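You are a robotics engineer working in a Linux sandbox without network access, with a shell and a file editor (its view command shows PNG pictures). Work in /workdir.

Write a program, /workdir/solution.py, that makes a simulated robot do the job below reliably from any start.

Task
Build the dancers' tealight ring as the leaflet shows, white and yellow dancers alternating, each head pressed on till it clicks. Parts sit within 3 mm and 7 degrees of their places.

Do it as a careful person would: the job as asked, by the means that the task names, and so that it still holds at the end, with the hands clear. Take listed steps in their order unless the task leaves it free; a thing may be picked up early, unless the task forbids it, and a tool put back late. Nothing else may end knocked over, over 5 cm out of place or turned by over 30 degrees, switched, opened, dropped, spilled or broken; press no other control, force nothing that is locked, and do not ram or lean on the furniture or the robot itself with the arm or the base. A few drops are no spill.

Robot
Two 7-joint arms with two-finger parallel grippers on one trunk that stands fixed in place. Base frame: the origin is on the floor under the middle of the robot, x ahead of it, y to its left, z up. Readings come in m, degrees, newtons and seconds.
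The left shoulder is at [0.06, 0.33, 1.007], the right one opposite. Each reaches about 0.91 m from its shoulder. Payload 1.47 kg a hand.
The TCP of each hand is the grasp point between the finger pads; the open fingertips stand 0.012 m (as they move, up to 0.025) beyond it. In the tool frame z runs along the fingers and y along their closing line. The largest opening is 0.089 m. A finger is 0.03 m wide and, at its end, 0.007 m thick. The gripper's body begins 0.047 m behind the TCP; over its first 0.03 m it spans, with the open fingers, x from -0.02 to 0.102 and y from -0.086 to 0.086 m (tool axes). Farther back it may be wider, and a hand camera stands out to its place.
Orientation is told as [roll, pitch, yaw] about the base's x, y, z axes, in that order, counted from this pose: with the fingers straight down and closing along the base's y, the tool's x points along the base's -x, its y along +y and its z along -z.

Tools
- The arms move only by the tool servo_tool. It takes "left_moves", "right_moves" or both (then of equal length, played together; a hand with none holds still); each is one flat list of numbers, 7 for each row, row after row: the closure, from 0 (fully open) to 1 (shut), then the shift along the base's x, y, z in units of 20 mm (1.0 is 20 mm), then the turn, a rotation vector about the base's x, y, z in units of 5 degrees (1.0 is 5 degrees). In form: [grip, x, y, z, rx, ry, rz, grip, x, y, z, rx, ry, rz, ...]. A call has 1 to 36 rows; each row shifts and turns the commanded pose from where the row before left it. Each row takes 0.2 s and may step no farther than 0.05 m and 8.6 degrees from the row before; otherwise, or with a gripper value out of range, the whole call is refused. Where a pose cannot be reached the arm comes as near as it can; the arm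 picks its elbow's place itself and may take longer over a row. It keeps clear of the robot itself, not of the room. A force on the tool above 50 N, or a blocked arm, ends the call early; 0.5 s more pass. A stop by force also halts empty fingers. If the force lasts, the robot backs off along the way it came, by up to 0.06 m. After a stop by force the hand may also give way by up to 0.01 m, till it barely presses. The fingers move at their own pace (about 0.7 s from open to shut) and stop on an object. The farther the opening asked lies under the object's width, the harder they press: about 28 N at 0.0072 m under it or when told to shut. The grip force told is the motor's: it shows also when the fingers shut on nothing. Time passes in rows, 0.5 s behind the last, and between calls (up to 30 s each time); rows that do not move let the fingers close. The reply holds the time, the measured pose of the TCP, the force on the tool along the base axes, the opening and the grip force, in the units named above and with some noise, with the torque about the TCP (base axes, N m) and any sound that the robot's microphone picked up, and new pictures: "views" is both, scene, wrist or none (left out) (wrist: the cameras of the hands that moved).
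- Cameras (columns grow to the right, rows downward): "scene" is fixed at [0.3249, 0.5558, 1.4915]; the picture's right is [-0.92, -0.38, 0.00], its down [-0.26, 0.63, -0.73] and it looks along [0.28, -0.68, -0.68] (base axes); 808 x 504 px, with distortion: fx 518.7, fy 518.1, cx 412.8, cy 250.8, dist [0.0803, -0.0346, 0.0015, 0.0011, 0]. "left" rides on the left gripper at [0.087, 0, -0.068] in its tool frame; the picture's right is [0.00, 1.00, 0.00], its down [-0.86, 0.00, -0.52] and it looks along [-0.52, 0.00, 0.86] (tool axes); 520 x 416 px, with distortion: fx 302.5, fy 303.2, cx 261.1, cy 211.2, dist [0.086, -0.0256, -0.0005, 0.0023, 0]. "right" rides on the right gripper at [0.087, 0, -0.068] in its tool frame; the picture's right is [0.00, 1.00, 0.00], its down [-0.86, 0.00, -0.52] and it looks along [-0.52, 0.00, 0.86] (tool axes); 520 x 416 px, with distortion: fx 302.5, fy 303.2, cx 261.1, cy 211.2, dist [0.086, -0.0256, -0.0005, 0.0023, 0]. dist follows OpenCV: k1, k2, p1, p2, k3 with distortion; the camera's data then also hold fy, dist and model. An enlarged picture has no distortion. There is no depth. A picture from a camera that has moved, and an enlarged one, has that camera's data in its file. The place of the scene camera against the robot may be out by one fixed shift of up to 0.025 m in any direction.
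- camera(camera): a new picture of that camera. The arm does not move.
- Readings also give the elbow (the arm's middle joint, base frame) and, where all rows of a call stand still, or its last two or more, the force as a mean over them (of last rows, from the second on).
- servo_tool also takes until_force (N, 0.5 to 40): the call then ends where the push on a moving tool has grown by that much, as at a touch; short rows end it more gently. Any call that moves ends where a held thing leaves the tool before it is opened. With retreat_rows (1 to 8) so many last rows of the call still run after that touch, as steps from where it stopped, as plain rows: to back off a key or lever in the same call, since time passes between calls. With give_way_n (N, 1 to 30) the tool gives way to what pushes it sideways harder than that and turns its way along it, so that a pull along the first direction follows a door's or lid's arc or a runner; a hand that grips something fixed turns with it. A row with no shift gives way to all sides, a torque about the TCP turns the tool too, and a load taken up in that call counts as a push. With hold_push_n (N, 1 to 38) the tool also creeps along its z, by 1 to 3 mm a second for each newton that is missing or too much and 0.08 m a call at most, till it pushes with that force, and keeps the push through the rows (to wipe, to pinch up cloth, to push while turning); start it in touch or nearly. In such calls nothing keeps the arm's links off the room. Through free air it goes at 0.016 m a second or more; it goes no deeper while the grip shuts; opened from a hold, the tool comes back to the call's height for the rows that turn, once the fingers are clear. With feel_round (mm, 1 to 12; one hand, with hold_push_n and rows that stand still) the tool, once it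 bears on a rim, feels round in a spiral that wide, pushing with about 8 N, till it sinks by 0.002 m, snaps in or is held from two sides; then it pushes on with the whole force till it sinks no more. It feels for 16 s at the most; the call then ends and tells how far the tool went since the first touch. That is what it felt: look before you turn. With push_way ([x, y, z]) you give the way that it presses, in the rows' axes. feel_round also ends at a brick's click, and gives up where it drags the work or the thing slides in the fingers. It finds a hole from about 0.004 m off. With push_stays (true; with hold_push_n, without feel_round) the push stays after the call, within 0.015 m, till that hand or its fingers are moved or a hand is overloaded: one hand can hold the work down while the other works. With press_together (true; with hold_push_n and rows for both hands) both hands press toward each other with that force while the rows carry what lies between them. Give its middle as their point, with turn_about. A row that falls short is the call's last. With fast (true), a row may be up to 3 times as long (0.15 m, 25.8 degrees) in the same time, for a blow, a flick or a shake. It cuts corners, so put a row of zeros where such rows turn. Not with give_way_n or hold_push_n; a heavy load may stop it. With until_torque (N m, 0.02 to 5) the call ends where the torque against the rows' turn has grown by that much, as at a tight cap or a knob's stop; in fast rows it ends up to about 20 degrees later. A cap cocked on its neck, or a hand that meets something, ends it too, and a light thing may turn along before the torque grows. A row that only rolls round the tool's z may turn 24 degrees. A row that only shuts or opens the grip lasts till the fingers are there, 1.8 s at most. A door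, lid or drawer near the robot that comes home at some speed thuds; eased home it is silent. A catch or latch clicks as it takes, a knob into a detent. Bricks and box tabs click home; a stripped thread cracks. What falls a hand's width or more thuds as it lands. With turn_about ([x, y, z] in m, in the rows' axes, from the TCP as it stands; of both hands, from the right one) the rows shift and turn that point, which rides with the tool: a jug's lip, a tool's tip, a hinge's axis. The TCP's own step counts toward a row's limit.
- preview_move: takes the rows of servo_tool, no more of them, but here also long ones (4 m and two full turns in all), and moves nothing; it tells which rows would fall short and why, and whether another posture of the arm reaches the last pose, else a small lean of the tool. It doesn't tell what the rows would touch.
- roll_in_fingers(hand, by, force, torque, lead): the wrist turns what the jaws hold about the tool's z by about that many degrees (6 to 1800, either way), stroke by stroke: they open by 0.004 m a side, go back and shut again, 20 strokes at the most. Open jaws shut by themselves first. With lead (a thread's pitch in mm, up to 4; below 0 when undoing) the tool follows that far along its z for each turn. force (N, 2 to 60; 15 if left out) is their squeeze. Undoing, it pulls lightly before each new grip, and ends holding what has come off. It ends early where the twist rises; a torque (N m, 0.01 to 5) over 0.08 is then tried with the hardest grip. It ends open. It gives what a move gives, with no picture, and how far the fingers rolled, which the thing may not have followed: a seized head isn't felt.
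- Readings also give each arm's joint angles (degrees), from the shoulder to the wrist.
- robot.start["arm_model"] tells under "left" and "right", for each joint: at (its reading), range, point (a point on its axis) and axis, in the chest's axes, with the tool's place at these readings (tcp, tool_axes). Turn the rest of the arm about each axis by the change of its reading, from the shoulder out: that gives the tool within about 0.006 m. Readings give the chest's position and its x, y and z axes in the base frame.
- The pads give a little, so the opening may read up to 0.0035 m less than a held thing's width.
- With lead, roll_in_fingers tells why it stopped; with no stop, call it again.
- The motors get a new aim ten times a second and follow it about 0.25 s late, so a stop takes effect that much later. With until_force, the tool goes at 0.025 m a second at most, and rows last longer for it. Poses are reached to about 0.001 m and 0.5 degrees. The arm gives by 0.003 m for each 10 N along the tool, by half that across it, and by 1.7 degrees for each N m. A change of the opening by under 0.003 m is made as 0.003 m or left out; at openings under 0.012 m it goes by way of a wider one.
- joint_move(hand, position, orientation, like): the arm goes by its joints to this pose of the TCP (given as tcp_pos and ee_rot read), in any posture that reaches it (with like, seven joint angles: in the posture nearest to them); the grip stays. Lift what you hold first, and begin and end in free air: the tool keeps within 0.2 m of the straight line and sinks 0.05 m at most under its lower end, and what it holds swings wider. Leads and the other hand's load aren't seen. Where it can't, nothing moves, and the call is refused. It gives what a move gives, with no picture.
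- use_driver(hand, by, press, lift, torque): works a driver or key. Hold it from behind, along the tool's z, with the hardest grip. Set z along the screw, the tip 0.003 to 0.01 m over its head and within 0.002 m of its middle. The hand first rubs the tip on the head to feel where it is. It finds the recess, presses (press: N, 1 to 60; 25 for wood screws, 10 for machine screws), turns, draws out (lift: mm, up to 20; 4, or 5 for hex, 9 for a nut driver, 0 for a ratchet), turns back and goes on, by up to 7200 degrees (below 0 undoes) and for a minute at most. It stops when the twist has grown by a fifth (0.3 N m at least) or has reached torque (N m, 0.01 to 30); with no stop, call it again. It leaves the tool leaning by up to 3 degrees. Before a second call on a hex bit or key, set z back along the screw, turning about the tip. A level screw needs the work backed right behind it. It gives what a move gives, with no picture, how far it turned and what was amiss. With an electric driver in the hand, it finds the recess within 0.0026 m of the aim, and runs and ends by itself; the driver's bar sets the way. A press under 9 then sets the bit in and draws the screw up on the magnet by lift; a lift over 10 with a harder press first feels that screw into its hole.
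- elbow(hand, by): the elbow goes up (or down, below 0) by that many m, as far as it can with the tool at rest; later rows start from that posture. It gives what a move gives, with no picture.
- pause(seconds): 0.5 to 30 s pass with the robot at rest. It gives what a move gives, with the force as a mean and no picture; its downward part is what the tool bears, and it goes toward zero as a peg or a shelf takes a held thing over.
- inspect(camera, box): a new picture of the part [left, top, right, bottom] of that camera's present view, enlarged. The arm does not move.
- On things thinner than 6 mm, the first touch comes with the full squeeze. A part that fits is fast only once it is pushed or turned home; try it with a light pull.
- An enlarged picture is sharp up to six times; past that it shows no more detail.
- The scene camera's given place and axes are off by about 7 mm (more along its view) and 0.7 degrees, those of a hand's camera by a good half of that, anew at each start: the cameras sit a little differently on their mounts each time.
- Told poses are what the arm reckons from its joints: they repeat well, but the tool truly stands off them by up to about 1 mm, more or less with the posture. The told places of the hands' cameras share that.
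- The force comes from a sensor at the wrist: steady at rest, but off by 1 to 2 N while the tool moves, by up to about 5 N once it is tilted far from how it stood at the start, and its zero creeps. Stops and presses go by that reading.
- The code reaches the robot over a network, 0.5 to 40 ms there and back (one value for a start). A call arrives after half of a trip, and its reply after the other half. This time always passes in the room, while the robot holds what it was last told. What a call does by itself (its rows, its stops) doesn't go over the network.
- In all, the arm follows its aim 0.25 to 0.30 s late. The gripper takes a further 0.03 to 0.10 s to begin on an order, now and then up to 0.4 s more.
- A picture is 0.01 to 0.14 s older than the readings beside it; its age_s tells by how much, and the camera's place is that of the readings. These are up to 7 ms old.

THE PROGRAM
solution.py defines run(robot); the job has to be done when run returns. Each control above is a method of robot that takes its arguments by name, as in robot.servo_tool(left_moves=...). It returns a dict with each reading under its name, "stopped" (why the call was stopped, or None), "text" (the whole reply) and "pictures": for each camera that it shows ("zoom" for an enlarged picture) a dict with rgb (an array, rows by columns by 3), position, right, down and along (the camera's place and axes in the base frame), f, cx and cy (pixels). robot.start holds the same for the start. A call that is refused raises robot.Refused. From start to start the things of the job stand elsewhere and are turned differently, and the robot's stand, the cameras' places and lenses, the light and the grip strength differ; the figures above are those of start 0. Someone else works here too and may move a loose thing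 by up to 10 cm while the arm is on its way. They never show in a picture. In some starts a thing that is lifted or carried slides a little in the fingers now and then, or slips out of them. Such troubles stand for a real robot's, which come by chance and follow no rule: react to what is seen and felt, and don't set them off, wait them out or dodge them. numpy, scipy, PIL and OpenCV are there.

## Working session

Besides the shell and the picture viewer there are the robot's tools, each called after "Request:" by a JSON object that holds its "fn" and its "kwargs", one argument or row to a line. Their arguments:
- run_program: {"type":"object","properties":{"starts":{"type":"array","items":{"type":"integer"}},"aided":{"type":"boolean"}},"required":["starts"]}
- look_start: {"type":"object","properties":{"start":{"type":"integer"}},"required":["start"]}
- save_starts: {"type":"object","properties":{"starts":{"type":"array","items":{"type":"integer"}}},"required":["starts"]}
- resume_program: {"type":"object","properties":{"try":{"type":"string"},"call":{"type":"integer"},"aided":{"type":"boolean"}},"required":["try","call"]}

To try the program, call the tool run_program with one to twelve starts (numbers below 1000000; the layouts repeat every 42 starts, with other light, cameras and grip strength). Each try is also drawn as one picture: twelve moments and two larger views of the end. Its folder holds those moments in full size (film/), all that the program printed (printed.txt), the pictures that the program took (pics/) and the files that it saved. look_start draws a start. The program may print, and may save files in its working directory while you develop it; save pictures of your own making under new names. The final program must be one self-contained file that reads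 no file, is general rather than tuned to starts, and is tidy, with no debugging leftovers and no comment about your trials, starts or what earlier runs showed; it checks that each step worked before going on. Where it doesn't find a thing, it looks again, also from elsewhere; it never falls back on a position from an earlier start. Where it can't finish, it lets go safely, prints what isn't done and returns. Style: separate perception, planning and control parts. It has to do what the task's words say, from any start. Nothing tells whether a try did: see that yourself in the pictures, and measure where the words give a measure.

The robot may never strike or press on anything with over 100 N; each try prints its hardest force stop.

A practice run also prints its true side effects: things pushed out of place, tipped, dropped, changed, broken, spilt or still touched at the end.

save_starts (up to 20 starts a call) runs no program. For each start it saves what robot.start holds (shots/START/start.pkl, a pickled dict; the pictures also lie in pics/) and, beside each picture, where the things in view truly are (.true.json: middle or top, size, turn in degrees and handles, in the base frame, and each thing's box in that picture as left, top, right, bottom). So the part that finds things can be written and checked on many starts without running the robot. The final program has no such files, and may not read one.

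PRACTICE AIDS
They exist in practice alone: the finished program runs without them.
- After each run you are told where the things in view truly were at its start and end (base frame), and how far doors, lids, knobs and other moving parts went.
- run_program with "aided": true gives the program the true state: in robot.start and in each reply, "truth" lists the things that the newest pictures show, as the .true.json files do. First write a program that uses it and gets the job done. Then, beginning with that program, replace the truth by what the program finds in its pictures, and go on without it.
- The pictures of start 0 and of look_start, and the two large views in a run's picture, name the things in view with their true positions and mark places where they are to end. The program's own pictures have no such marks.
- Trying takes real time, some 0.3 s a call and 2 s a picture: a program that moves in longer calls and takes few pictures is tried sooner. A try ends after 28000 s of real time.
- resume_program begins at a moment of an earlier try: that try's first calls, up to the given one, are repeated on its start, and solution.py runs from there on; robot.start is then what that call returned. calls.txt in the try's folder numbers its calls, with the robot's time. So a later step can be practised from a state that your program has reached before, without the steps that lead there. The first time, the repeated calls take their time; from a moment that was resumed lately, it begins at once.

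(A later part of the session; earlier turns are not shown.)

```bash
cd /workdir && sed -n 258,379p src/b_shapes.py; cat src/d_*.py src/e_*.py
```

```text
        return self.lines

    def contains(self, points):
        return points[..., 2] < self.height * (1 - np.abs(points[..., 0] / self.corners[2, 0] - 1))

    def spots(self, eye):
        centre = self.corners.mean(axis=0)
        return [centre + 0.93 * (dotted_loop(self.corners, 50 * MM)[0] - centre)]

    def standing(self):
        return [turn(UP, yaw) for yaw in range(-45, 46, 3)]


DISC, LEAFLET = Disc(), Leaflet()
HOLDER = Round("holder", [(21.9, 0), (22.9, 1), (22.9, 23), (21.9, 24)], [(22.9, 23), (19.8, 22.8)],
               [(0.05, 0.8), (-2.5, -0.35)], 16)
TEALIGHT = Round("tealight", [(18.4, 0), (19, 0.7), (19, 27), (18.3, 27.6)], [(18.8, 27.3)],
                 [(0.035, 0.2), (-0.16, 0.04), (0.15, 0.8), (-2.0, -0.2)], 12,
                 tip=[(2.5, 27.6), (4.35, 33.5), (0.4, 45)])
TUBE = Round("tube", [(26.5, 0), (26.5, 75)], [(26.5, 75), (24.3, 75)],
             [(0.04, 0.5), (-0.55, -0.07)], 21)
HEAD = Round("head", [(5.2, 0), (8, 2.2), (9.5, 5.4), (9.5, 13.6), (8, 16.8), (5.2, 19)], [],
             [(0.13, 0.34), (-0.42, -0.12)], 4)
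WHITE = Dancer("white dancer", [(0.025, 0.19), (-0.15, 0.07), (0.2, 1.5), (-0.4, 0.1)])
YELLOW = Dancer("yellow dancer", [(0.05, 0.5), (-2.5, -0.45), (-1.5, 0.03), (-1.0, 0.1)])

# A seat: the part, its pose on the disc, how deep it goes in and the seat that guides it.
Seat = collections.namedtuple("Seat", "shape pose depth base")
RECESS = Seat(HOLDER, Pose(UP * 8 * MM), 10 * MM, None)
SLOTS = [Seat((WHITE, YELLOW)[k % 2], DISC.slot(k), 10 * MM, None) for k in (0, 2, 4, 1, 3, 5)]
PEGS = [Seat(HEAD, slot.pose.shifted(UP * Dancer.SHOULDERS), 11 * MM, slot) for slot in SLOTS]
SEATS = [RECESS, Seat(TEALIGHT, Pose(UP * 13 * MM), 19 * MM, RECESS),
         Seat(TUBE, Pose(UP * 18 * MM), 14 * MM, RECESS), *SLOTS, *PEGS]
DISC_TOP, TEALIGHT_TOP = TABLE + DISC.height, TABLE + 13 * MM + TEALIGHT.height


class Assembly(Disc):
    """The disc together with the parts at these seats."""

    def __init__(self, seats):
        super().__init__()
        self.parts = [Thing(seat.shape, seat.pose) for seat in seats]

    def in_sight(self, points, eye, but=None):
        others = [part for part in self.parts if part is not but and part.shape is not TUBE]
        return (points[:, 2] > self.height - 2 * MM) & ~hidden(points, eye, others)

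    def edges(self, eye):
        pieces = [tuple(column[self.in_sight(self.lines[0], eye)] for column in self.lines)]
        for part in self.parts:
            points, ways = part.shape.edges(part.pose.to_local(eye))
            points, ways = part.pose.to_world(points[::2]), ways[::2] @ part.pose.rot.T
            seen = self.in_sight(points, eye, but=part)
            pieces.append((points[seen], ways[seen]))
        return joined(pieces)

    def spots(self, eye):
        points = np.vstack([ring(radius * MM, self.height, 18)[0] for radius in (42, 73)])
        return [points[self.in_sight(points, eye)]]


def hidden(points, eye, things):
    """Which of the points any of the things covers from the eye."""
    covered = np.zeros(len(points), bool)
    for thing in things:
        covered |= thing.shape.hides(thing.pose.to_local(points), thing.pose.to_local(eye))
    return covered


class Thing:
    """A shape at a pose; score tells how well the pictures bore it out."""

    def __init__(self, shape, pose, score=0.0):
        self.shape, self.pose, self.score = shape, pose, score

    @property
    def middle(self):
        return self.pose.to_world(self.shape.middle)

    @property
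    def cloud(self):
        return self.pose.to_world(self.shape.cloud)

    @property
    def lean(self):
        return angle_between(self.pose.axis, UP)


WIDEST = 0.0888
CAMERA = Pose((0.087, 0, -0.068), np.array([(0, 1, 0), (-0.857, 0, -0.515), (-0.515, 0, 0.857)]).T)


def fingertips(opening):
    """How far the fingertips stand beyond the tool's point; they swing on 55 mm links."""
    return float(np.sqrt(0.055 ** 2 - (opening / 2 - 0.009) ** 2) - 0.030)


def finger_boxes(opening):
    """Boxes round both fingers and their links, in the tool's frame, each as two corners."""
    pad, tip = opening / 2 / MM, fingertips(opening) / MM
    boxes = [((-12, pad, tip - 3), (12, pad + 7, tip)),
             ((-16, pad, tip - 45), (16, pad + 7, tip - 3)),
             ((-9, pad + 7, tip - 45), (9, pad + 14, tip - 8)),
             ((-16, pad, tip - 70), (16, pad + 23, tip - 40)),
             ((-12, 10, -75), (12, pad + 36, tip - 54)),
             ((-12, 10, -80), (12, 62 + 0.56 * pad, -38))]
    boxes = np.array(boxes) * MM
    return np.concatenate([boxes, np.sort(boxes * (1, -1, 1), axis=1)])


BODY_BOXES = np.array([((-31, -55, -150), (41, 55, -44)), ((-60, -24, -120), (-27, 24, -76)),
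                       ((66, -28, -105), (106, 28, -58)), ((30, -12, -150), (90, 12, -90))]) * MM


@functools.lru_cache(maxsize=None)
def hand_points(opening):
    """Points on the hand's skin, in the tool's frame, and which of them are off the fingers."""
    boxes = finger_boxes(opening)
    slim = boxes[:, 1, 2] > 0
    fingers = np.vstack([box_skin(*box, 6 * MM) for box in boxes[slim]])
    body = np.vstack([box_skin(*box, 15 * MM) for box in (*boxes[~slim], *BODY_BOXES)])
    return np.vstack([fingers, body]), np.arange(len(fingers) + len(body)) >= len(fingers)


CELL = 2 * MM
MAP_LOW, MAP_HIGH = np.array([0.0, -0.9]), np.array([1.3, 0.9])
MAP = level_grid(MAP_LOW, MAP_HIGH, CELL)
FOUND, SURE = 0.35, 0.5
HOLE_DARKNESS = 0.15


def map_cells(points):
    cells = np.clip((points[..., :2] - MAP_LOW) / CELL + 0.5, 0, np.subtract(MAP.shape[:2], 1))
    return cells[..., 0].astype(np.intp), cells[..., 1].astype(np.intp)


def learn_table_tint(views):
    """The table is the greenest large area in a camera's pictures."""
    eye = views[0].eye
    points = level_grid((0.5, -0.45), (0.9, 0.6), 5 * MM).reshape(-1, 3) + UP * TABLE
    tints = np.vstack([tint[seen] for tint, seen in (view.tints(points) for view in views)])
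    usual = np.median(tints[tints[:, 0] < np.percentile(tints[:, 0], 30)], axis=0)
    for _ in range(4):
        usual = np.median(tints[np.linalg.norm(tints - usual, axis=1) < 0.03], axis=0)
    eye.table_tint = eye.table_tint + usual


def tidied(mask, operation, size):
    kernel = cv2.getStructuringElement(cv2.MORPH_ELLIPSE, (int(size / CELL) | 1,) * 2)
    return cv2.morphologyEx(mask.astype(np.uint8), operation, kernel)


def depths(mask):
    """How far inside a mask each cell of the map lies."""
    return cv2.distanceTransform(mask.astype(np.uint8), cv2.DIST_L2, 5) * CELL


def hulls(mask, least_area, merged=False):
    """Fills the convex outline of each large patch of a mask, or of all of them together."""
    patches = [patch for patch in cv2.findContours(mask, cv2.RETR_EXTERNAL, cv2.CHAIN_APPROX_SIMPLE)[0]
               if cv2.contourArea(patch) * CELL ** 2 > least_area]
    filled = np.zeros_like(mask)
    for patch in [np.vstack(patches)] if merged and patches else patches:
        cv2.fillConvexPoly(filled, cv2.convexHull(patch), 1)
    return filled > 0


def is_racked(part):
    return isinstance(part.shape, Dancer) and part.lean < 20 and part.pose.pos[2] < MAT + 4 * MM


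class Table:
    """The table top, its mats, the rack's rails and the wall, mapped by their colours."""

    def __init__(self, views):
        votes = np.zeros((4, *MAP.shape[:2]))
        for view in views:
            tints, seen = view.tints(MAP + UP * (TABLE + MAT) / 2)
            red, blue = tints[..., 0], tints[..., 1]
            wooden = (red > 0.18) & (red < 0.48) & (blue < -0.17)
            votes += seen & np.array([seen, (abs(red) < 0.03) & (abs(blue) < 0.03), wooden,
                                      wooden & (red < 0.3) & (blue > -0.32)])
        bare, wooden, pale = votes[1:] > 0.45 * votes[0]
        self.top = hulls(tidied(bare, cv2.MORPH_OPEN, 10 * MM), 0.003, merged=True)
        if not self.top.any():
            raise Trouble("the table is not in sight")
        self.low, self.high = MAP[self.top].min(axis=0), MAP[self.top].max(axis=0)
        self.inland = depths(self.top)
        wooden = tidied(wooden & self.top, cv2.MORPH_CLOSE, 6 * MM)
        mats = tidied(tidied(wooden, cv2.MORPH_OPEN, 60 * MM), cv2.MORPH_DILATE, 24 * MM) & wooden
        mats = tidied(tidied(mats, cv2.MORPH_CLOSE, 40 * MM), cv2.MORPH_OPEN, 26 * MM) > 0
        rails = tidied(tidied(pale & mats, cv2.MORPH_OPEN, 22 * MM), cv2.MORPH_CLOSE, 36 * MM) > 0
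        labels = cv2.connectedComponents(mats.astype(np.uint8))[1]
        rack = MAP[(labels == np.bincount(labels[rails & mats], minlength=1).argmax()) & self.top]
        self.rack = at_height((rack.min(axis=0) + rack.max(axis=0)) / 2, MAT)
        self.ground = np.select([MAP[..., 1] < self.low[1] + 4 * MM, mats, self.top],
                                [3.0, MAT, TABLE], TABLE - 0.02).astype(np.float32)

    def add_rails(self, parts):
        """The rack's rails run under the rows of dancers that stand in it."""
        racked = [part.pose for part in parts if is_racked(part) and apart(part.middle, self.rack) < 0.13]
        patch = box_skin((-23 * MM, -22 * MM, 0), (23 * MM, 22 * MM, 0), 0.05)
        for a, b in itertools.product(racked, repeat=2):
            if abs(a.to_local(b.pos)[0]) < 0.012:
                rows, columns = map_cells(np.vstack([a.to_world(patch), b.to_world(patch)]))
                corners = np.column_stack([columns, rows]).astype(np.int32)
                cv2.fillConvexPoly(self.ground, cv2.convexHull(corners), RAIL)

    def floors(self, point, radius):
        """The heights on which a thing near this point may rest."""
        around = point + np.vstack([ring(radius, 0, 12)[0], np.zeros(3)])
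        heights = np.unique(self.ground[map_cells(around)])
        return [TABLE, MAT] + [float(z) for z in heights if MAT + MM < z < CLUTTER]


def placed(shape, rots, floors):
    return [shape.resting(rot).shifted(UP * floor) for rot in rots for floor in floors]


def levelled(pose):
    return Pose(at_height(pose.pos, TABLE), turn(UP, bearing(pose.rot[:, 0])))


def large_candidates(shape, views, table, step):
    """Rough places for the disc or the leaflet, which stand level on the table."""
    shifts = level_grid(table.low, table.high + (0.1, 0, 0), step).reshape(-1, 3)
    trials = [(pose, shifts) for pose in placed(shape, shape.standing(), [TABLE])]
    return [thing.pose for thing in searched(shape, views, trials, step, 3)]


def fitted_level(shape, views, pose, reach):
    """Fits a large thing that stands level on the table."""
    fit = refined(shape, views, pose, (reach, reach, reach / 6), (0.1, 0.1, 4), reach)
    return judged(shape, views, levelled(fit.pose), slack=reach / 6)


def best_of(things, least):
    return max((thing for thing in things if thing.score > least), key=lambda thing: thing.score,
               default=None)


def find_parts(shape, views, low, high, poses, count):
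    """Candidates for a loose part in a rectangle of the table, the likeliest first."""
    step = 2.5 * MM if shape is HEAD else 4 * MM
    trials = likely_trials(shape, views, poses, level_grid(low, high, step), step)
    fits = [refined(shape, views, thing.pose, 4 * MM, 1 if shape is HEAD else 5, reach=step)
            for thing in searched(shape, views, trials, step, 3 * count + 9) if thing.score > 0.4 * FOUND]
    return distinct([fit for fit in fits if fit.score > FOUND], count + 3, 0.7 * shape.width)


def find_again(thing, views, floors, rots, radius):
    """The best fit near where a thing was thought to be, in any of the given attitudes.

    A head is nearly a ball, so its fit is kept from leaning either way.
    """
    shape, step = thing.shape, max(1.5 * MM, radius / 15)
    twist = (0.1, 0.1, 10) if shape is HEAD else 8
    shifts = level_grid(thing.middle - radius, thing.middle + radius, step).reshape(-1, 3)
    rough = [hit for pose in placed(shape, rots, floors)
             for hit in searched(shape, views, [(pose, shifts)], step, 1)]
    rough = sorted(rough, key=lambda hit: -hit.score)[:6] + [thing]
    return best_of([refined(shape, views, hit.pose, 3 * MM, twist, reach=1.2 * step) for hit in rough], -1)


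def calibrate(views, disc):
    """Fits a camera's seat on its hand to views of the disc from all round; gives the disc."""
    eye = views[0].eye

    def disc_pose(numbers):
        return Pose(disc.pose.pos + at_height(numbers[6:8], 0), spin(UP * numbers[8]) @ disc.pose.rot)

    def mount(numbers):
        return Pose(numbers[:3], spin(numbers[3:6]))

    def cameras(numbers):
        back = disc_pose(numbers).inverse()
        return [back @ view.tool @ view.on_tool @ mount(numbers) for view in views]

    def misfit(numbers):
        shown = [view.pixels(camera.to_local(DISC.middle))
                 for view, camera in zip(views, cameras(numbers))]
        return np.append(np.subtract(shown, middles) / 2, numbers / spreads)

    shifts = level_grid((-0.05, -0.05), (0.05, 0.05), 2.5 * MM).reshape(-1, 3)
    middles = [view.project(disc.middle + shifts[agreement(DISC, [view], disc.pose, shifts, 2 * MM).argmax()])
               for view in views]
    spreads = np.array([4 * MM, 4 * MM, 7 * MM, 0.01, 0.01, 0.01, 0.02, 0.02, 0.05])
    rough = least_squares(misfit, np.zeros(len(spreads)), x_scale=spreads, loss="soft_l1").x
    numbers = align(DISC, views, cameras, spreads, np.geomspace(5 * MM, 0.4 * MM, 10), rough)
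    eye.mount = mount(numbers)
    fits = [judged(DISC, [view], disc_pose(numbers)) for view in views]
    if len(fits) < 3 or min(fit.score for fit in fits) < FOUND:
        eye.mount = Pose()
        raise Trouble("the pictures of the disc do not agree")
    return fits[-1]


def hole_darkness(view, head, end):
    """How much darker than its rim the middle of one end of a head looks."""
    inner, outer = (np.vstack([ring(radius * MM, HEAD.height * end, 24)[0] for radius in radii])
                    for radii in ((0.7, 1.4, 2.1), (4.4, 5.0)))
    pixels = [view.project(head.pose.to_world(points)) for points in (inner, outer)]
    middle, rim = (np.percentile(view.sample(spot[None]).sum(axis=2), 25) for spot in pixels)
    return 1 - middle / max(rim, 1)


def with_hole_known(head, views):
    """The head with its foot at the hole's end, or None if the views show neither end."""
    signs = [0.0, 0.0]
    for end, outward in enumerate((-head.pose.axis, head.pose.axis)):
        slants = [angle_between(outward, view.pose.pos - head.middle) for view in views]
        if min(slants) < 65:
            signs[end] = hole_darkness(views[np.argmin(slants)], head, end) - HOLE_DARKNESS
    if not any(signs):
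        return None
    if signs[0] > signs[1]:
        return head
    return Thing(HEAD, head.pose.turned(turn(head.pose.rot[:, 0], 180), head.middle), head.score)


class Scene:
    """All that is known of the table, of the ring so far and of the loose parts."""

    def __init__(self, views):
        self.table = Table(views)
        self.leaflet = best_of([fitted_level(LEAFLET, views, pose, 18 * MM) for pose
                                in large_candidates(LEAFLET, views, self.table, 12 * MM)], FOUND)
        self.disc = None
        self.filled, self.loose = [], []

    def at_seat(self, seat):
        return Thing(seat.shape, self.disc.pose @ seat.pose)

    def seated(self):
        return [self.at_seat(seat) for seat in self.filled]

    def things(self, *but):
        """All that stands on the table, but for the given things and the parts at the given seats."""
        seated = [self.at_seat(seat) for seat in self.filled if seat not in but]
        return [thing for thing in (self.leaflet, self.disc, *seated, *self.loose)
                if thing is not None and thing not in but]

    def among_others(self, views, *but):
        """The views for fitting something that the other things may hide; the tube hides nothing."""
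        return [view.among([thing for thing in self.things(*but) if thing.shape is not TUBE])
                for view in views]

    def is_listed(self, part, *but):
        """Whether a find is only another sight of a known thing."""
        return any(other.shape is part.shape and np.linalg.norm(other.middle - part.middle) < 12 * MM
                   for other in self.things(*but))

    def empty_seats(self):
        return [seat for seat in SEATS if seat not in self.filled]

    def is_shaded(self, seat):
        """Whether a later part covers a seat in the ring's middle."""
        return any(not self.needed(shape) for shape in {HOLDER: (TEALIGHT, TUBE), TEALIGHT: (TUBE,)}
                   .get(seat.shape, ()))

    def needed(self, shape):
        return sum(seat.shape is shape for seat in self.empty_seats())

    def find_disc(self, views):
        """Looks for the disc with all that is on it: first where it was, then all over the table."""
        whole = Assembly(self.filled)
        found = self.disc and best_of([fitted_level(whole, views, self.disc.pose, 6 * MM)], SURE)
        if not found:
            poses = large_candidates(DISC, views, self.table, 6 * MM)
            if any(seat in SLOTS for seat in self.filled):
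                turned = [pose @ Pose(rot=turn(UP, yaw)) for pose in poses[:1] for yaw in range(0, 360, 5)]
                poses = sorted(turned, key=lambda pose: -judged(whole, views, pose, 3 * MM).score)[:4]
            poses += [self.disc.pose] if self.disc else []
            found = best_of([fitted_level(whole, views, pose, 9 * MM) for pose in poses], FOUND)
        if not found:
            raise Trouble("the disc is not in sight")
        self.disc = Thing(DISC, found.pose, found.score)

    def follow_disc(self, views):
        """Fits the disc anew where it was last seen."""
        found = fitted_level(Assembly(self.filled), views, self.disc.pose, 4 * MM)
        if found.score < FOUND:
            raise Trouble("the disc is not where it was")
        self.disc = Thing(DISC, found.pose, found.score)

    def seen_at_seat(self, seat, views, firm=False):
        """Fits the part at a seat; if firm, it is known to stand upright and fully home."""
        part = self.at_seat(seat)
        others = [self.disc] + [self.at_seat(other) for other in self.filled
                                if other not in (seat, seat.base) or seat.shape is TEALIGHT and other is RECESS]
        views = [view.among(others) for view in views]
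        shift, twist = ((1.5 * MM, 1.5 * MM, 0.2 * MM), (0.3, 0.3, 3)) if firm else (2 * MM, 3)
        return refined(seat.shape, views, part.pose, shift, twist)

    def sought(self, shape, views, low, high, toppled):
        """Candidates for the loose parts of one kind."""
        count = self.needed(shape)
        poses = placed(shape, shape.standing(), (TABLE, MAT))
        if toppled:
            rots = shape.standing() if shape is HEAD else shape.toppled()
            poses = placed(shape, rots, (TABLE, MAT, DISC_TOP))
        hiding = [thing.cloud[::11] for thing in (self.leaflet, *self.seated()) if thing]
        views = [view.behind(hiding) for view in views]
        found = find_parts(shape, views, low, high, poses, count) if count else []
        return [part for part in found if self.table.top[map_cells(part.middle)]]

    def sought_at_ring(self, shape, views):
        """Candidates for a part that has fallen beside the ring, onto it or into the tube."""
        rots = shape.standing() if shape is HEAD else shape.toppled()
        poses = placed(shape, rots, (TABLE, DISC_TOP))
        poses += placed(shape, shape.standing() + shape.leaning() * (shape is not HEAD), [TEALIGHT_TOP])
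        centre, views = self.disc.middle, self.among_others(views, self.disc, self.leaflet)
        return find_parts(shape, views, centre - 0.12, centre + 0.12, poses, 1) if self.needed(shape) else []

    def list_loose(self, parts):
        """Keeps the best of the candidates that claim the same room, and gives back the others.

        Much looks like a head, so heads come last.
        """
        self.loose, others = [], []
        for part in sorted(parts, key=lambda part: 0.2 * (part.shape is HEAD) - 0.15 * (part.lean < 20)
                           - part.score):
            free = all(apart(part.middle, other.middle) > 0.35 * (part.shape.width + other.shape.width)
                       for other in (*self.loose, *self.seated()))
            (self.loose if free else others).append(part)
        return [part for part in others if not self.is_listed(part)]

    def studied(self, part, views):
        """A loose part as close pictures show it, standing, leaning or toppled."""
        shape, views = part.shape, self.among_others(views, part)
        floors = self.table.floors(part.middle, shape.width / 2)
        floors += [top for top, under in ((DISC_TOP, DISC), (TEALIGHT_TOP, TEALIGHT))
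                   if apart(part.middle, self.disc.middle) < (under.width + shape.height) / 2]
        fit = find_again(part, views, floors, shape.standing(), 7 * MM)
        if fit.score < (0.6 if isinstance(shape, Dancer) else 0.78) or fit.lean > 8 or shape is HEAD:
            rots = shape.toppled() + (shape.leaning() if shape is not HEAD else [])
            other = find_again(part, views, floors, rots, 10 * MM)
            favour = 0.01 if shape is HEAD else 0.04
            fit = max(fit, other, key=lambda thing: thing.score + favour * (thing.lean < 20))
        return fit

    def confirmed(self, part, pose, view):
        """The pose of a part that is about to be taken, from one more picture."""
        views = self.among_others([view], part)
        twist = 0.05 if isinstance(part.shape, Round) else (0.2, 0.2, 0.7)
        seen = refined(part.shape, views, pose, (2 * MM, 2 * MM, 0.2 * MM), twist)
        if agreement(part.shape, views, seen.pose, NO_SHIFT, 0.5 * MM)[0] < FOUND:
            raise Trouble(f"the {part.shape.name} is not where it was")
        return seen.pose

    def aim(self, seat, view, held):
        """Where a seat is now, going by the disc or by the part that guides into the seat."""
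        views = [view.behind([held.cloud[::5]])]
        self.follow_disc(views)
        if seat.base is None:
            views = [views[0].among([part for part in self.seated() if part.shape is not TUBE])]
            return fitted_level(DISC, views, self.disc.pose, 1.5 * MM).pose @ seat.pose
        pose, base = self.at_seat(seat).pose, self.seen_at_seat(seat.base, views, firm=True)
        shift = base.pose.to_world(seat.base.pose.to_local(seat.pose.pos)) - pose.pos
        return pose.shifted(at_height(shift, 0)) if base.score > FOUND else pose

    def holds(self, seat, views, least=0.8 * FOUND):
        """Whether the pictures show a seat's part in its place, and in no other pose much better."""
        firm, free = (self.seen_at_seat(seat, views, firm) for firm in (True, False))
        off = min(apart(fit.middle, self.at_seat(seat).middle) for fit in (firm, free))
        return firm.score > max(least, free.score - 0.2) and off < 2.5 * MM

    def replace(self, part, by=None):
        self.loose = [other for other in self.loose if other is not part] + ([by] if by else [])


def squared(pose, shape):
    """A part's pose in the tool's frame once the pads have centred it between them."""
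    if shape is DISC:
        return pose
    middle = pose.to_world(shape.middle)
    normal = pose.rot[:, 1] if isinstance(shape, Dancer) else pose.axis
    across, along = abs(normal[1]) > 0.5, abs(normal[1]) < 0.87
    rot = swing_onto(normal, unit(normal * (along, across, along)))
    return pose.turned(rot, middle).shifted(-Y_AXIS * middle[1])


def in_hand(part, view):
    """Fits a held part in the picture of the hand that holds it; it may have slid down."""
    views, axes = [view.between_fingers()], view.tool.rot
    slides = np.arange(2, 20, 0.7)[:, None] * MM * unit(axes[:, 1] * axes[2, 1] - UP)
    slide = slides[agreement(part.shape, views, part.pose, slides, 0.6 * MM).argmax()]
    kept, slid = (refined(part.shape, views, pose, (0.7 * MM, 0.3 * MM, 0.5 * MM), (0.1, 0.7, 0.1),
                          reach=2 * MM, axes=axes) for pose in (part.pose, part.pose.shifted(slide)))
    return slid if slid.score > kept.score + 0.06 else kept
```

```bash
cd /workdir && cat src/h_*.py
```

```text
# ======================================================================================
# The job: the leaflet's steps, each checked before the next.
# ======================================================================================

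class Job:
    SETBACKS, FAILURES_IN_A_ROW, PRESSES = 36, 16, 3
    SHOTS = {"left": [(0.44, 0.33), (0.70, 0.33)],
             "right": [(0.44, -0.325), (0.70, -0.325), (0.70, 0.0), (0.46, 0.0)]}

    def __init__(self, robot):
        self.arms = [Arm(robot, hand) for hand in ("left", "right")]
        self.scene = self.planner = None
        self.surveys = self.setbacks = self.failures = 0
        self.acquainted = self.unsure = self.has_room = False
        self.lost = None
        self.unpressed, self.clicked, self.doubted = [], set(), set()

    def count_failures(self, count):
        self.failures = count
        if self.planner:
            self.planner.restlessness = 25 * max(0, count - 1)

    # Getting about

    def rise(self, arm):
        """Draws a hand straight up out of the things on the table."""
        airway = self.planner.present_airway(arm)
        lift = airway.lift(arm.pose)
        if lift > 6 * MM:
            hover = airway.hover(arm.pose)
            arm.move(hover.pose if hover else arm.pose.shifted(UP * lift), within=6 * MM)

    def fly(self, arm, stand):
        self.rise(arm)
        shift, twist = arm.misses(stand.pose)
        if shift > 3 * MM or twist > 2:
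            for stop in self.planner.present_airway(arm).route(stand):
                arm.swing(stop)

    def travel(self, arm, stand):
        """Takes one arm to a stand, with the other out of its way."""
        for other in self.arms:
            if other is not arm:
                self.fly(other, other.home)
        self.fly(arm, stand)

    # Looking

    def survey(self):
        """Pictures of the whole table from high above; each time from slightly elsewhere."""
        offset = (X_AXIS + UP) * 0.02 * (self.surveys % 3) + UP * 1.2
        self.surveys += 1
        rot, views = level_tool(0, 31), []
        for arm in self.arms:
            for x, y in self.SHOTS[arm.hand]:
                tool = Pose(offset + (x, y, 0) - rot @ CAMERA.pos, rot)
                angles = arm.kinematics.solve(tool)
                if angles is not None:
                    arm.swing(Stand(tool, angles))
                    views.append(arm.look())
            arm.swing(arm.home)
        return views

    def get_to_know(self):
        """Maps the table, finds the disc, sets both cameras right on it and lists the parts."""
        for arm in self.arms:
            if self.planner:
                self.fly(arm, arm.home)
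            else:
                arm.swing(arm.home)
        views = self.survey()
        for arm in self.arms:
            learn_table_tint([view for view in views if view.eye is arm.eye])
        self.scene = Scene(views)
        self.scene.find_disc(views)
        self.planner = Planner(self.scene, self.arms)
        for arm in reversed(self.arms):
            stands = self.planner.all_round(arm, self.scene.disc.middle)
            self.scene.disc = calibrate(self.looks(arm, stands), self.scene.disc)
        self.scene.table = Table(views)
        self.take_stock(views)
        self.scene.table.add_rails(self.scene.loose)

    def looks(self, arm, stands, *enlarged):
        views = []
        for stand in stands:
            self.travel(arm, stand)
            views.append(arm.look(*enlarged))
        if not views:
            raise Trouble(f"the {arm.hand} camera has nowhere to look from")
        return views

    def take_stock(self, views, ring_views=()):
        """Lists the loose parts; what is not found standing is sought toppled as well.

        A fallen part may lean on another thing, so finds next to one get a closer look.
        """
        scene, table = self.scene, self.scene.table
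        scene.loose, parts, aslant = [], [], []
        if scene.needed(WHITE) + scene.needed(YELLOW):
            arm, sides = self.planner.arms_for(table.rack)[0], (150, 180, 210, 120, 240)
            stands = self.planner.lookouts(arm, Thing(WHITE, Pose(table.rack)), sides, 0.34, 35)
            aslant = self.looks(arm, list(stands.values())[:3])
        for shape in (HOLDER, TEALIGHT, TUBE, WHITE, YELLOW, HEAD):
            where = (views, table.low, table.high)
            racked = (aslant, table.rack - 0.2, table.rack + 0.2)
            found = scene.sought(shape, *(racked if isinstance(shape, Dancer) else where), False)
            if shape is self.lost or len(found) < scene.needed(shape):
                found += scene.sought(shape, *where, True)
                found += scene.sought_at_ring(shape, ring_views) if ring_views else []
                if isinstance(shape, Dancer):
                    found += scene.sought(shape, *racked, True) + scene.sought(shape, *where, False)
            parts += found
        for part in [part for part in scene.list_loose(parts) if part.shape is self.lost][:3]:
            self.examine(part)

    def check_ring(self):
        """Looks the ring over from two sides, notes which parts sit in it and gives the pictures."""
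        scene = self.scene
        above = Thing(TUBE, scene.disc.pose.shifted(UP * 0.06))
        arm, stands = self.planner.two_lookouts(above, distances=(0.26, 0.32))
        views = self.looks(arm, stands, scene.disc.middle + UP * 0.04, 0.22)
        scene.follow_disc(views)
        empty = scene.empty_seats()
        for seat in reversed(SEATS):
            if seat not in empty and not scene.is_shaded(seat) and not scene.holds(seat, views):
                self.strike_off(seat)
        for seat in empty:
            if seat.base in (None, *scene.filled) and scene.holds(seat, views, SURE):
                self.tick_off(seat)
        return views

    def tick_off(self, seat):
        self.scene.filled.append(seat)
        if seat in PEGS and seat not in self.clicked:
            self.unpressed += [seat] * self.PRESSES

    def strike_off(self, seat):
        self.scene.filled.remove(seat)
        self.unpressed = [other for other in self.unpressed if other is not seat]
        self.doubted.add(seat)

    def examine(self, part):
        """Looks at a loose part from two sides; gives it as it really lies, or None."""
        arm, stands = self.planner.two_lookouts(part)
        views = self.looks(arm, stands, part.middle, part.shape.height + 0.045)
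        seen = self.scene.studied(part, views)
        if seen.score < SURE or self.scene.is_listed(seen, part):
            seen = None
        elif seen.shape is HEAD:
            for arm, stand in self.planner.end_lookouts(seen) if abs(seen.lean - 90) < 45 else ():
                views += self.looks(arm, [stand], seen.middle, 0.06)
            seen = with_hole_known(seen, views)
        self.scene.replace(part, seen)
        return seen

    def choose(self, shape):
        """A loose part of this kind, examined: one that is in the ring's way, else the likeliest."""
        def merit(part):
            return part.score + 0.1 * (part.lean < 20) + crowds(part, [self.scene.disc.middle])

        while True:
            parts = [part for part in self.scene.loose if part.shape is shape]
            if not parts:
                raise Trouble(f"no loose {shape.name} is in sight", shape)
            part = self.examine(max(parts, key=merit))
            if part:
                return part

    def check_grip(self, arm, view):
        """Finds how the held part lies in the fingers."""
        part = in_hand(arm.load(), view)
        arm.held = arm.held._replace(part=Thing(part.shape, arm.pose.inverse() @ part.pose, part.score))

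    # Handling

    def pick(self, part, transfer):
        arm, grip, approach = transfer.arm, transfer.grip, transfer.pick
        shape, pose = part.shape, part.pose
        turned = pose.inverse() @ approach.part
        back = pose.axis if part.lean < 25 else UP
        back = back * depth_in_hand(shape, grip, back @ approach.part.rot)
        self.rise(arm)
        arm.open_to(transfer.opening)
        self.travel(arm, approach.hover)
        for near in (False, True):
            if near:
                arm.move((pose @ turned @ grip.tool).shifted(back + UP * 8 * MM))
            view = arm.look(pose.to_world(shape.middle), shape.height + shape.width + 0.02)
            pose = self.scene.confirmed(part, pose, view)
        pose = pose @ turned
        arm.move((pose @ grip.tool).shifted(back), within=1.5 * MM)
        arm.move(pose @ grip.tool, guarded=True, within=1.5 * MM)
        arm.shut()
        if abs(arm.opening + MM - grip.width) > 3 * MM:
            arm.open_to(transfer.opening)
            raise Trouble(f"the fingers did not close on the {shape.name}")
        arm.held = Held(Thing(shape, squared(arm.pose.inverse() @ pose, shape)), arm.opening)
        self.scene.replace(part)
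        if shape is not DISC:
            arm.line(arm.pose.shifted(UP * 0.015), pace=4 * MM)
            self.rise(arm)
            self.check_grip(arm, arm.look(arm.load().middle, shape.height + shape.width))

    def let_go(self, arm, opening):
        arm.open_to(opening)
        arm.move(arm.pose.shifted(UP * 0.02), within=6 * MM)

    def set_down(self, arm, approach):
        """Stands the held part on the table."""
        self.travel(arm, approach.hover)
        shape = arm.held.part.shape
        self.check_grip(arm, arm.look(arm.load().middle, shape.height + shape.width))
        tool = approach.part @ arm.held.part.pose.inverse()
        arm.move(tool.shifted(UP * 6 * MM))
        arm.line(tool, touch=3)
        part = Thing(shape, approach.part, 1.0)
        arm.open_to(arm.opening + 5 * MM)
        self.let_go(arm, arm.opening + 6 * MM)
        self.scene.loose.append(part)
        return part

    def put_aside(self, part, kept_clear, seat=None):
        """Moves a part to a free spot, upright or at least on its side; tells whether it could."""
        transfer = self.planner.aside(part, kept_clear, seat)
        if transfer:
            self.pick(part, transfer)
            self.set_down(transfer.arm, transfer.put)
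        return bool(transfer)

    def drag(self, part):
        """Draws a fallen dancer into the open; tells whether there was a way."""
        plan = self.planner.dragging(part, self.planner.space(part))
        if plan:
            arm, approach, end = plan
            self.travel(arm, approach.hover)
            arm.shut()
            arm.move(approach.tool.shifted(UP * 6 * MM), guarded=True)
            arm.wipe(at_height(end.middle - part.middle, 0))
            self.scene.replace(part, end)
            if not self.examine(end):
                raise Trouble(f"the {part.shape.name} did not follow the fingertips", part.shape)
        return bool(plan)

    def unblock(self, part):
        """Frees a part, or takes away a thing that hems it in, if need be out of the ring again."""
        scene = self.scene
        if self.failures < self.FAILURES_IN_A_ROW / 2 and self.drag(part):
            return
        kept_clear = [scene.disc.middle, part.middle]
        for other, seat in self.planner.hindrances(part):
            if seat is None:
                other = self.examine(other)
                if not other or self.put_aside(other, kept_clear):
                    return
            elif self.planner.can_take(other, self.planner.space(seat)):
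                self.strike_off(seat)
                self.has_room, self.setbacks = False, self.setbacks + 1
                if self.put_aside(other, kept_clear):
                    return
                self.tick_off(seat)
        if not self.drag(part):
            raise Trouble(f"no hand can take the {part.shape.name}")

    def make_room(self):
        """Clears the space round the disc and brings the disc within reach of the hands."""
        scene, start = self.scene, self.scene.disc.pose.pos
        place = start if scene.filled else self.planner.disc_place()
        moving, way = apart(start, place) > MM, np.linspace(start, place, 5)
        due = [] if moving else [seat.shape for seat in scene.empty_seats()[:1]]
        for part in [part for part in scene.loose if part.shape not in due and crowds(part, way)]:
            part = self.examine(part)
            if part and not self.put_aside(part, way) and (scene.filled or crowds(part, way, margin=0)):
                return self.unblock(part)
        if moving:
            self.move_disc(place)
        self.has_room = True

    def move_disc(self, place):
        disc = self.scene.disc
        transfer = self.planner.shifting(place)
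        arm = transfer.arm
        self.pick(disc, transfer)
        lift = UP * 12 * MM
        shift = at_height(place - disc.pose.pos, 0)
        arm.line(arm.pose.shifted(lift), pace=4 * MM)
        arm.move(arm.pose.shifted(shift))
        arm.press(3, 1.6)
        self.scene.disc = Thing(DISC, disc.pose.shifted(shift))
        arm.open_to(transfer.opening)
        self.rise(arm)
        self.scene.follow_disc([arm.look()])

    def insert(self, arm, seat, approach):
        """Takes the held part to its seat, looking at both on the way down, and lets it in."""
        scene, shape = self.scene, seat.shape
        self.travel(arm, approach.hover)
        turned = Pose(rot=scene.at_seat(seat).pose.rot.T @ approach.part.rot)
        for height in (0.016, 2.5 * MM):
            view = arm.look()
            self.check_grip(arm, view)
            goal = scene.aim(seat, view, arm.load()) @ turned
            arm.move(goal.shifted(UP * (seat.depth + height)) @ arm.held.part.pose.inverse(),
                     guarded=height < 0.01, within=MM if height < 0.01 else 2.5 * MM)

        def missing():
            return arm.load().pose.pos[2] - goal.pos[2]

        clicks = arm.clicks
        arm.press(3 if shape is HEAD else 5, (2.0 if shape is HEAD else 1.2) + 50 * seat.depth)
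        if missing() > seat.depth - 3 * MM:
            arm.press(6, 0.4, feel_round=4)
        if missing() > seat.depth - 3 * MM:
            raise Trouble(f"the {shape.name} does not go in")
        if shape is not TEALIGHT and missing() > 2.5 * MM:
            arm.press(10, 1.0)
        self.let_go(arm, arm.opening + 2 * Planner.RELEASE + MM)
        self.clicked.discard(seat)
        self.tick_off(seat)
        if arm.clicks > clicks:
            self.note_click(seat)
        scene.loose = [part for part in scene.loose if scene.needed(part.shape)]
        self.rise(arm)
        self.check_seat(seat, [arm.look(scene.at_seat(seat).middle, shape.height + shape.width + 0.02)])

    def check_seat(self, seat, views):
        if not self.scene.holds(seat, views):
            self.strike_off(seat)
            raise Trouble(f"the {seat.shape.name} does not sit in its place", seat.shape)
        self.count_failures(0)

    def click(self, seat):
        """Presses a head on with the shut fingertips."""
        arm, approach = self.planner.pressing(seat)
        self.travel(arm, approach.hover)
        arm.shut()
        before = self.scene.at_seat(seat).middle
        self.scene.follow_disc([arm.look()])
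        arm.move(approach.tool.shifted(self.scene.at_seat(seat).middle - before), guarded=True, within=MM)
        self.unpressed.remove(seat)
        if arm.press_till_click():
            self.note_click(seat)

    def note_click(self, seat):
        self.clicked.add(seat)
        self.unpressed = [other for other in self.unpressed if other is not seat]

    def fill(self, seat):
        """One of the leaflet's steps; a part that cannot go straight to its seat is set right first.

        So is one that would need a slanting hand, which hides the seat from its camera.
        """
        part = self.choose(seat.shape)
        transfer = self.planner.transfer(part, self.planner.onto_seat(seat))
        awkward = not transfer or (self.failures < 6 and angle_between(transfer.put.tool.axis, -UP) > 26)
        if not (awkward and self.put_aside(part, [self.scene.disc.middle], seat)):
            if transfer:
                self.pick(part, transfer)
                return self.insert(transfer.arm, seat, transfer.put)
            self.unblock(part)
        self.count_failures(self.failures + 1)

    def carry_on(self, arm):
        """Goes on with a part that is still in the hand after a setback."""
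        part, planner, seat = arm.load(), self.planner, self.scene.empty_seats()[0]
        put = (seat.shape is part.shape and self.failures % 2 and self.has_room
               and planner.placing(arm, part.shape, arm.grip(), planner.onto_seat(seat), planner.space()))
        if put:
            self.insert(arm, seat, put)
        else:
            self.unload(arm)

    def unload(self, arm):
        """Sets the held part down on a free spot."""
        part, planner = arm.load(), self.planner
        for targets in planner.onto_free_spots(part, [self.scene.disc.middle]):
            put = planner.placing(arm, part.shape, arm.grip(), targets, planner.space())
            if put:
                return self.set_down(arm, put)
        raise Trouble(f"there is no place to put the {part.shape.name}")

    def look_again(self):
        """After a setback: hands out of the way, then a new look at whatever may have changed."""
        scene, before = self.scene, self.scene.disc
        for arm in self.arms:
            self.rise(arm)
        arm = next((arm for arm in self.arms if arm.held), None)
        if arm:
            stands = self.planner.all_round(arm, before.middle, distances=(0.38, 0.34))
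            scene.find_disc(self.looks(arm, stands[2:3] or stands[:1]))
        else:
            for arm in self.arms:
                self.fly(arm, arm.home)
            views = self.survey()
            scene.find_disc(views)
            self.take_stock(views, self.check_ring())
            scene.loose += [Thing(seat.shape, scene.at_seat(seat).pose, 1.0)
                            for seat in scene.empty_seats() if seat in self.doubted]
            self.doubted.clear()
        self.has_room = self.has_room and bool(arm) and apart(before.middle, scene.disc.middle) < 0.02

    def step(self):
        """Does the next thing that is needed; tells whether there was any."""
        holding = next((arm for arm in self.arms if arm.held), None)
        if not self.acquainted:
            self.get_to_know()
            self.acquainted, self.unsure = True, False
        elif self.unsure:
            self.look_again()
            self.unsure = False
        elif holding:
            self.carry_on(holding)
        elif not self.has_room:
            self.make_room()
        elif self.unpressed:
            self.click(self.unpressed[0])
        elif self.scene.empty_seats():
            self.fill(self.scene.empty_seats()[0])
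        else:
            self.check_ring()
            if self.scene.empty_seats():
                raise Trouble("a part has left its place")
            return False
        return True

    def withdraw(self, arm):
        """Puts down whatever a hand still holds and takes the hand clear of the table."""
        if arm.held:
            try:
                self.unload(arm)
            except Trouble:
                arm.lower_and_open()
        if self.planner:
            self.fly(arm, arm.home)

    def report(self, checked):
        empty = self.scene.empty_seats() if self.scene else SEATS
        for name, count in collections.Counter(seat.shape.name for seat in empty).items():
            print(f"Not done: {count} x {name} still to be fitted.")
        silent = [seat for seat in PEGS if seat not in empty and seat not in self.clicked]
        if silent:
            print(f"Not done: {len(silent)} x head not heard to click.")
        if not empty and not silent:
            print("The ring is built." if checked else "Not done: the last check of the ring.")

    def work(self):
        done = False
        while not done and self.setbacks < self.SETBACKS and self.failures < self.FAILURES_IN_A_ROW:
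            try:
                done = not self.step()
            except Trouble as trouble:
                print(f"Setback: {trouble}.")
                self.setbacks += 1
                self.count_failures(self.failures + 1)
                self.unsure = True
                self.lost = trouble.shape or self.lost
        for arm in sorted(self.arms, key=lambda arm: arm.held is not None):
            try:
                self.withdraw(arm)
            except Trouble as trouble:
                print(f"Not done: the {arm.hand} hand is not back at rest, as {trouble}.")
        self.report(done)


def run(robot):
    Job(robot).work()
```

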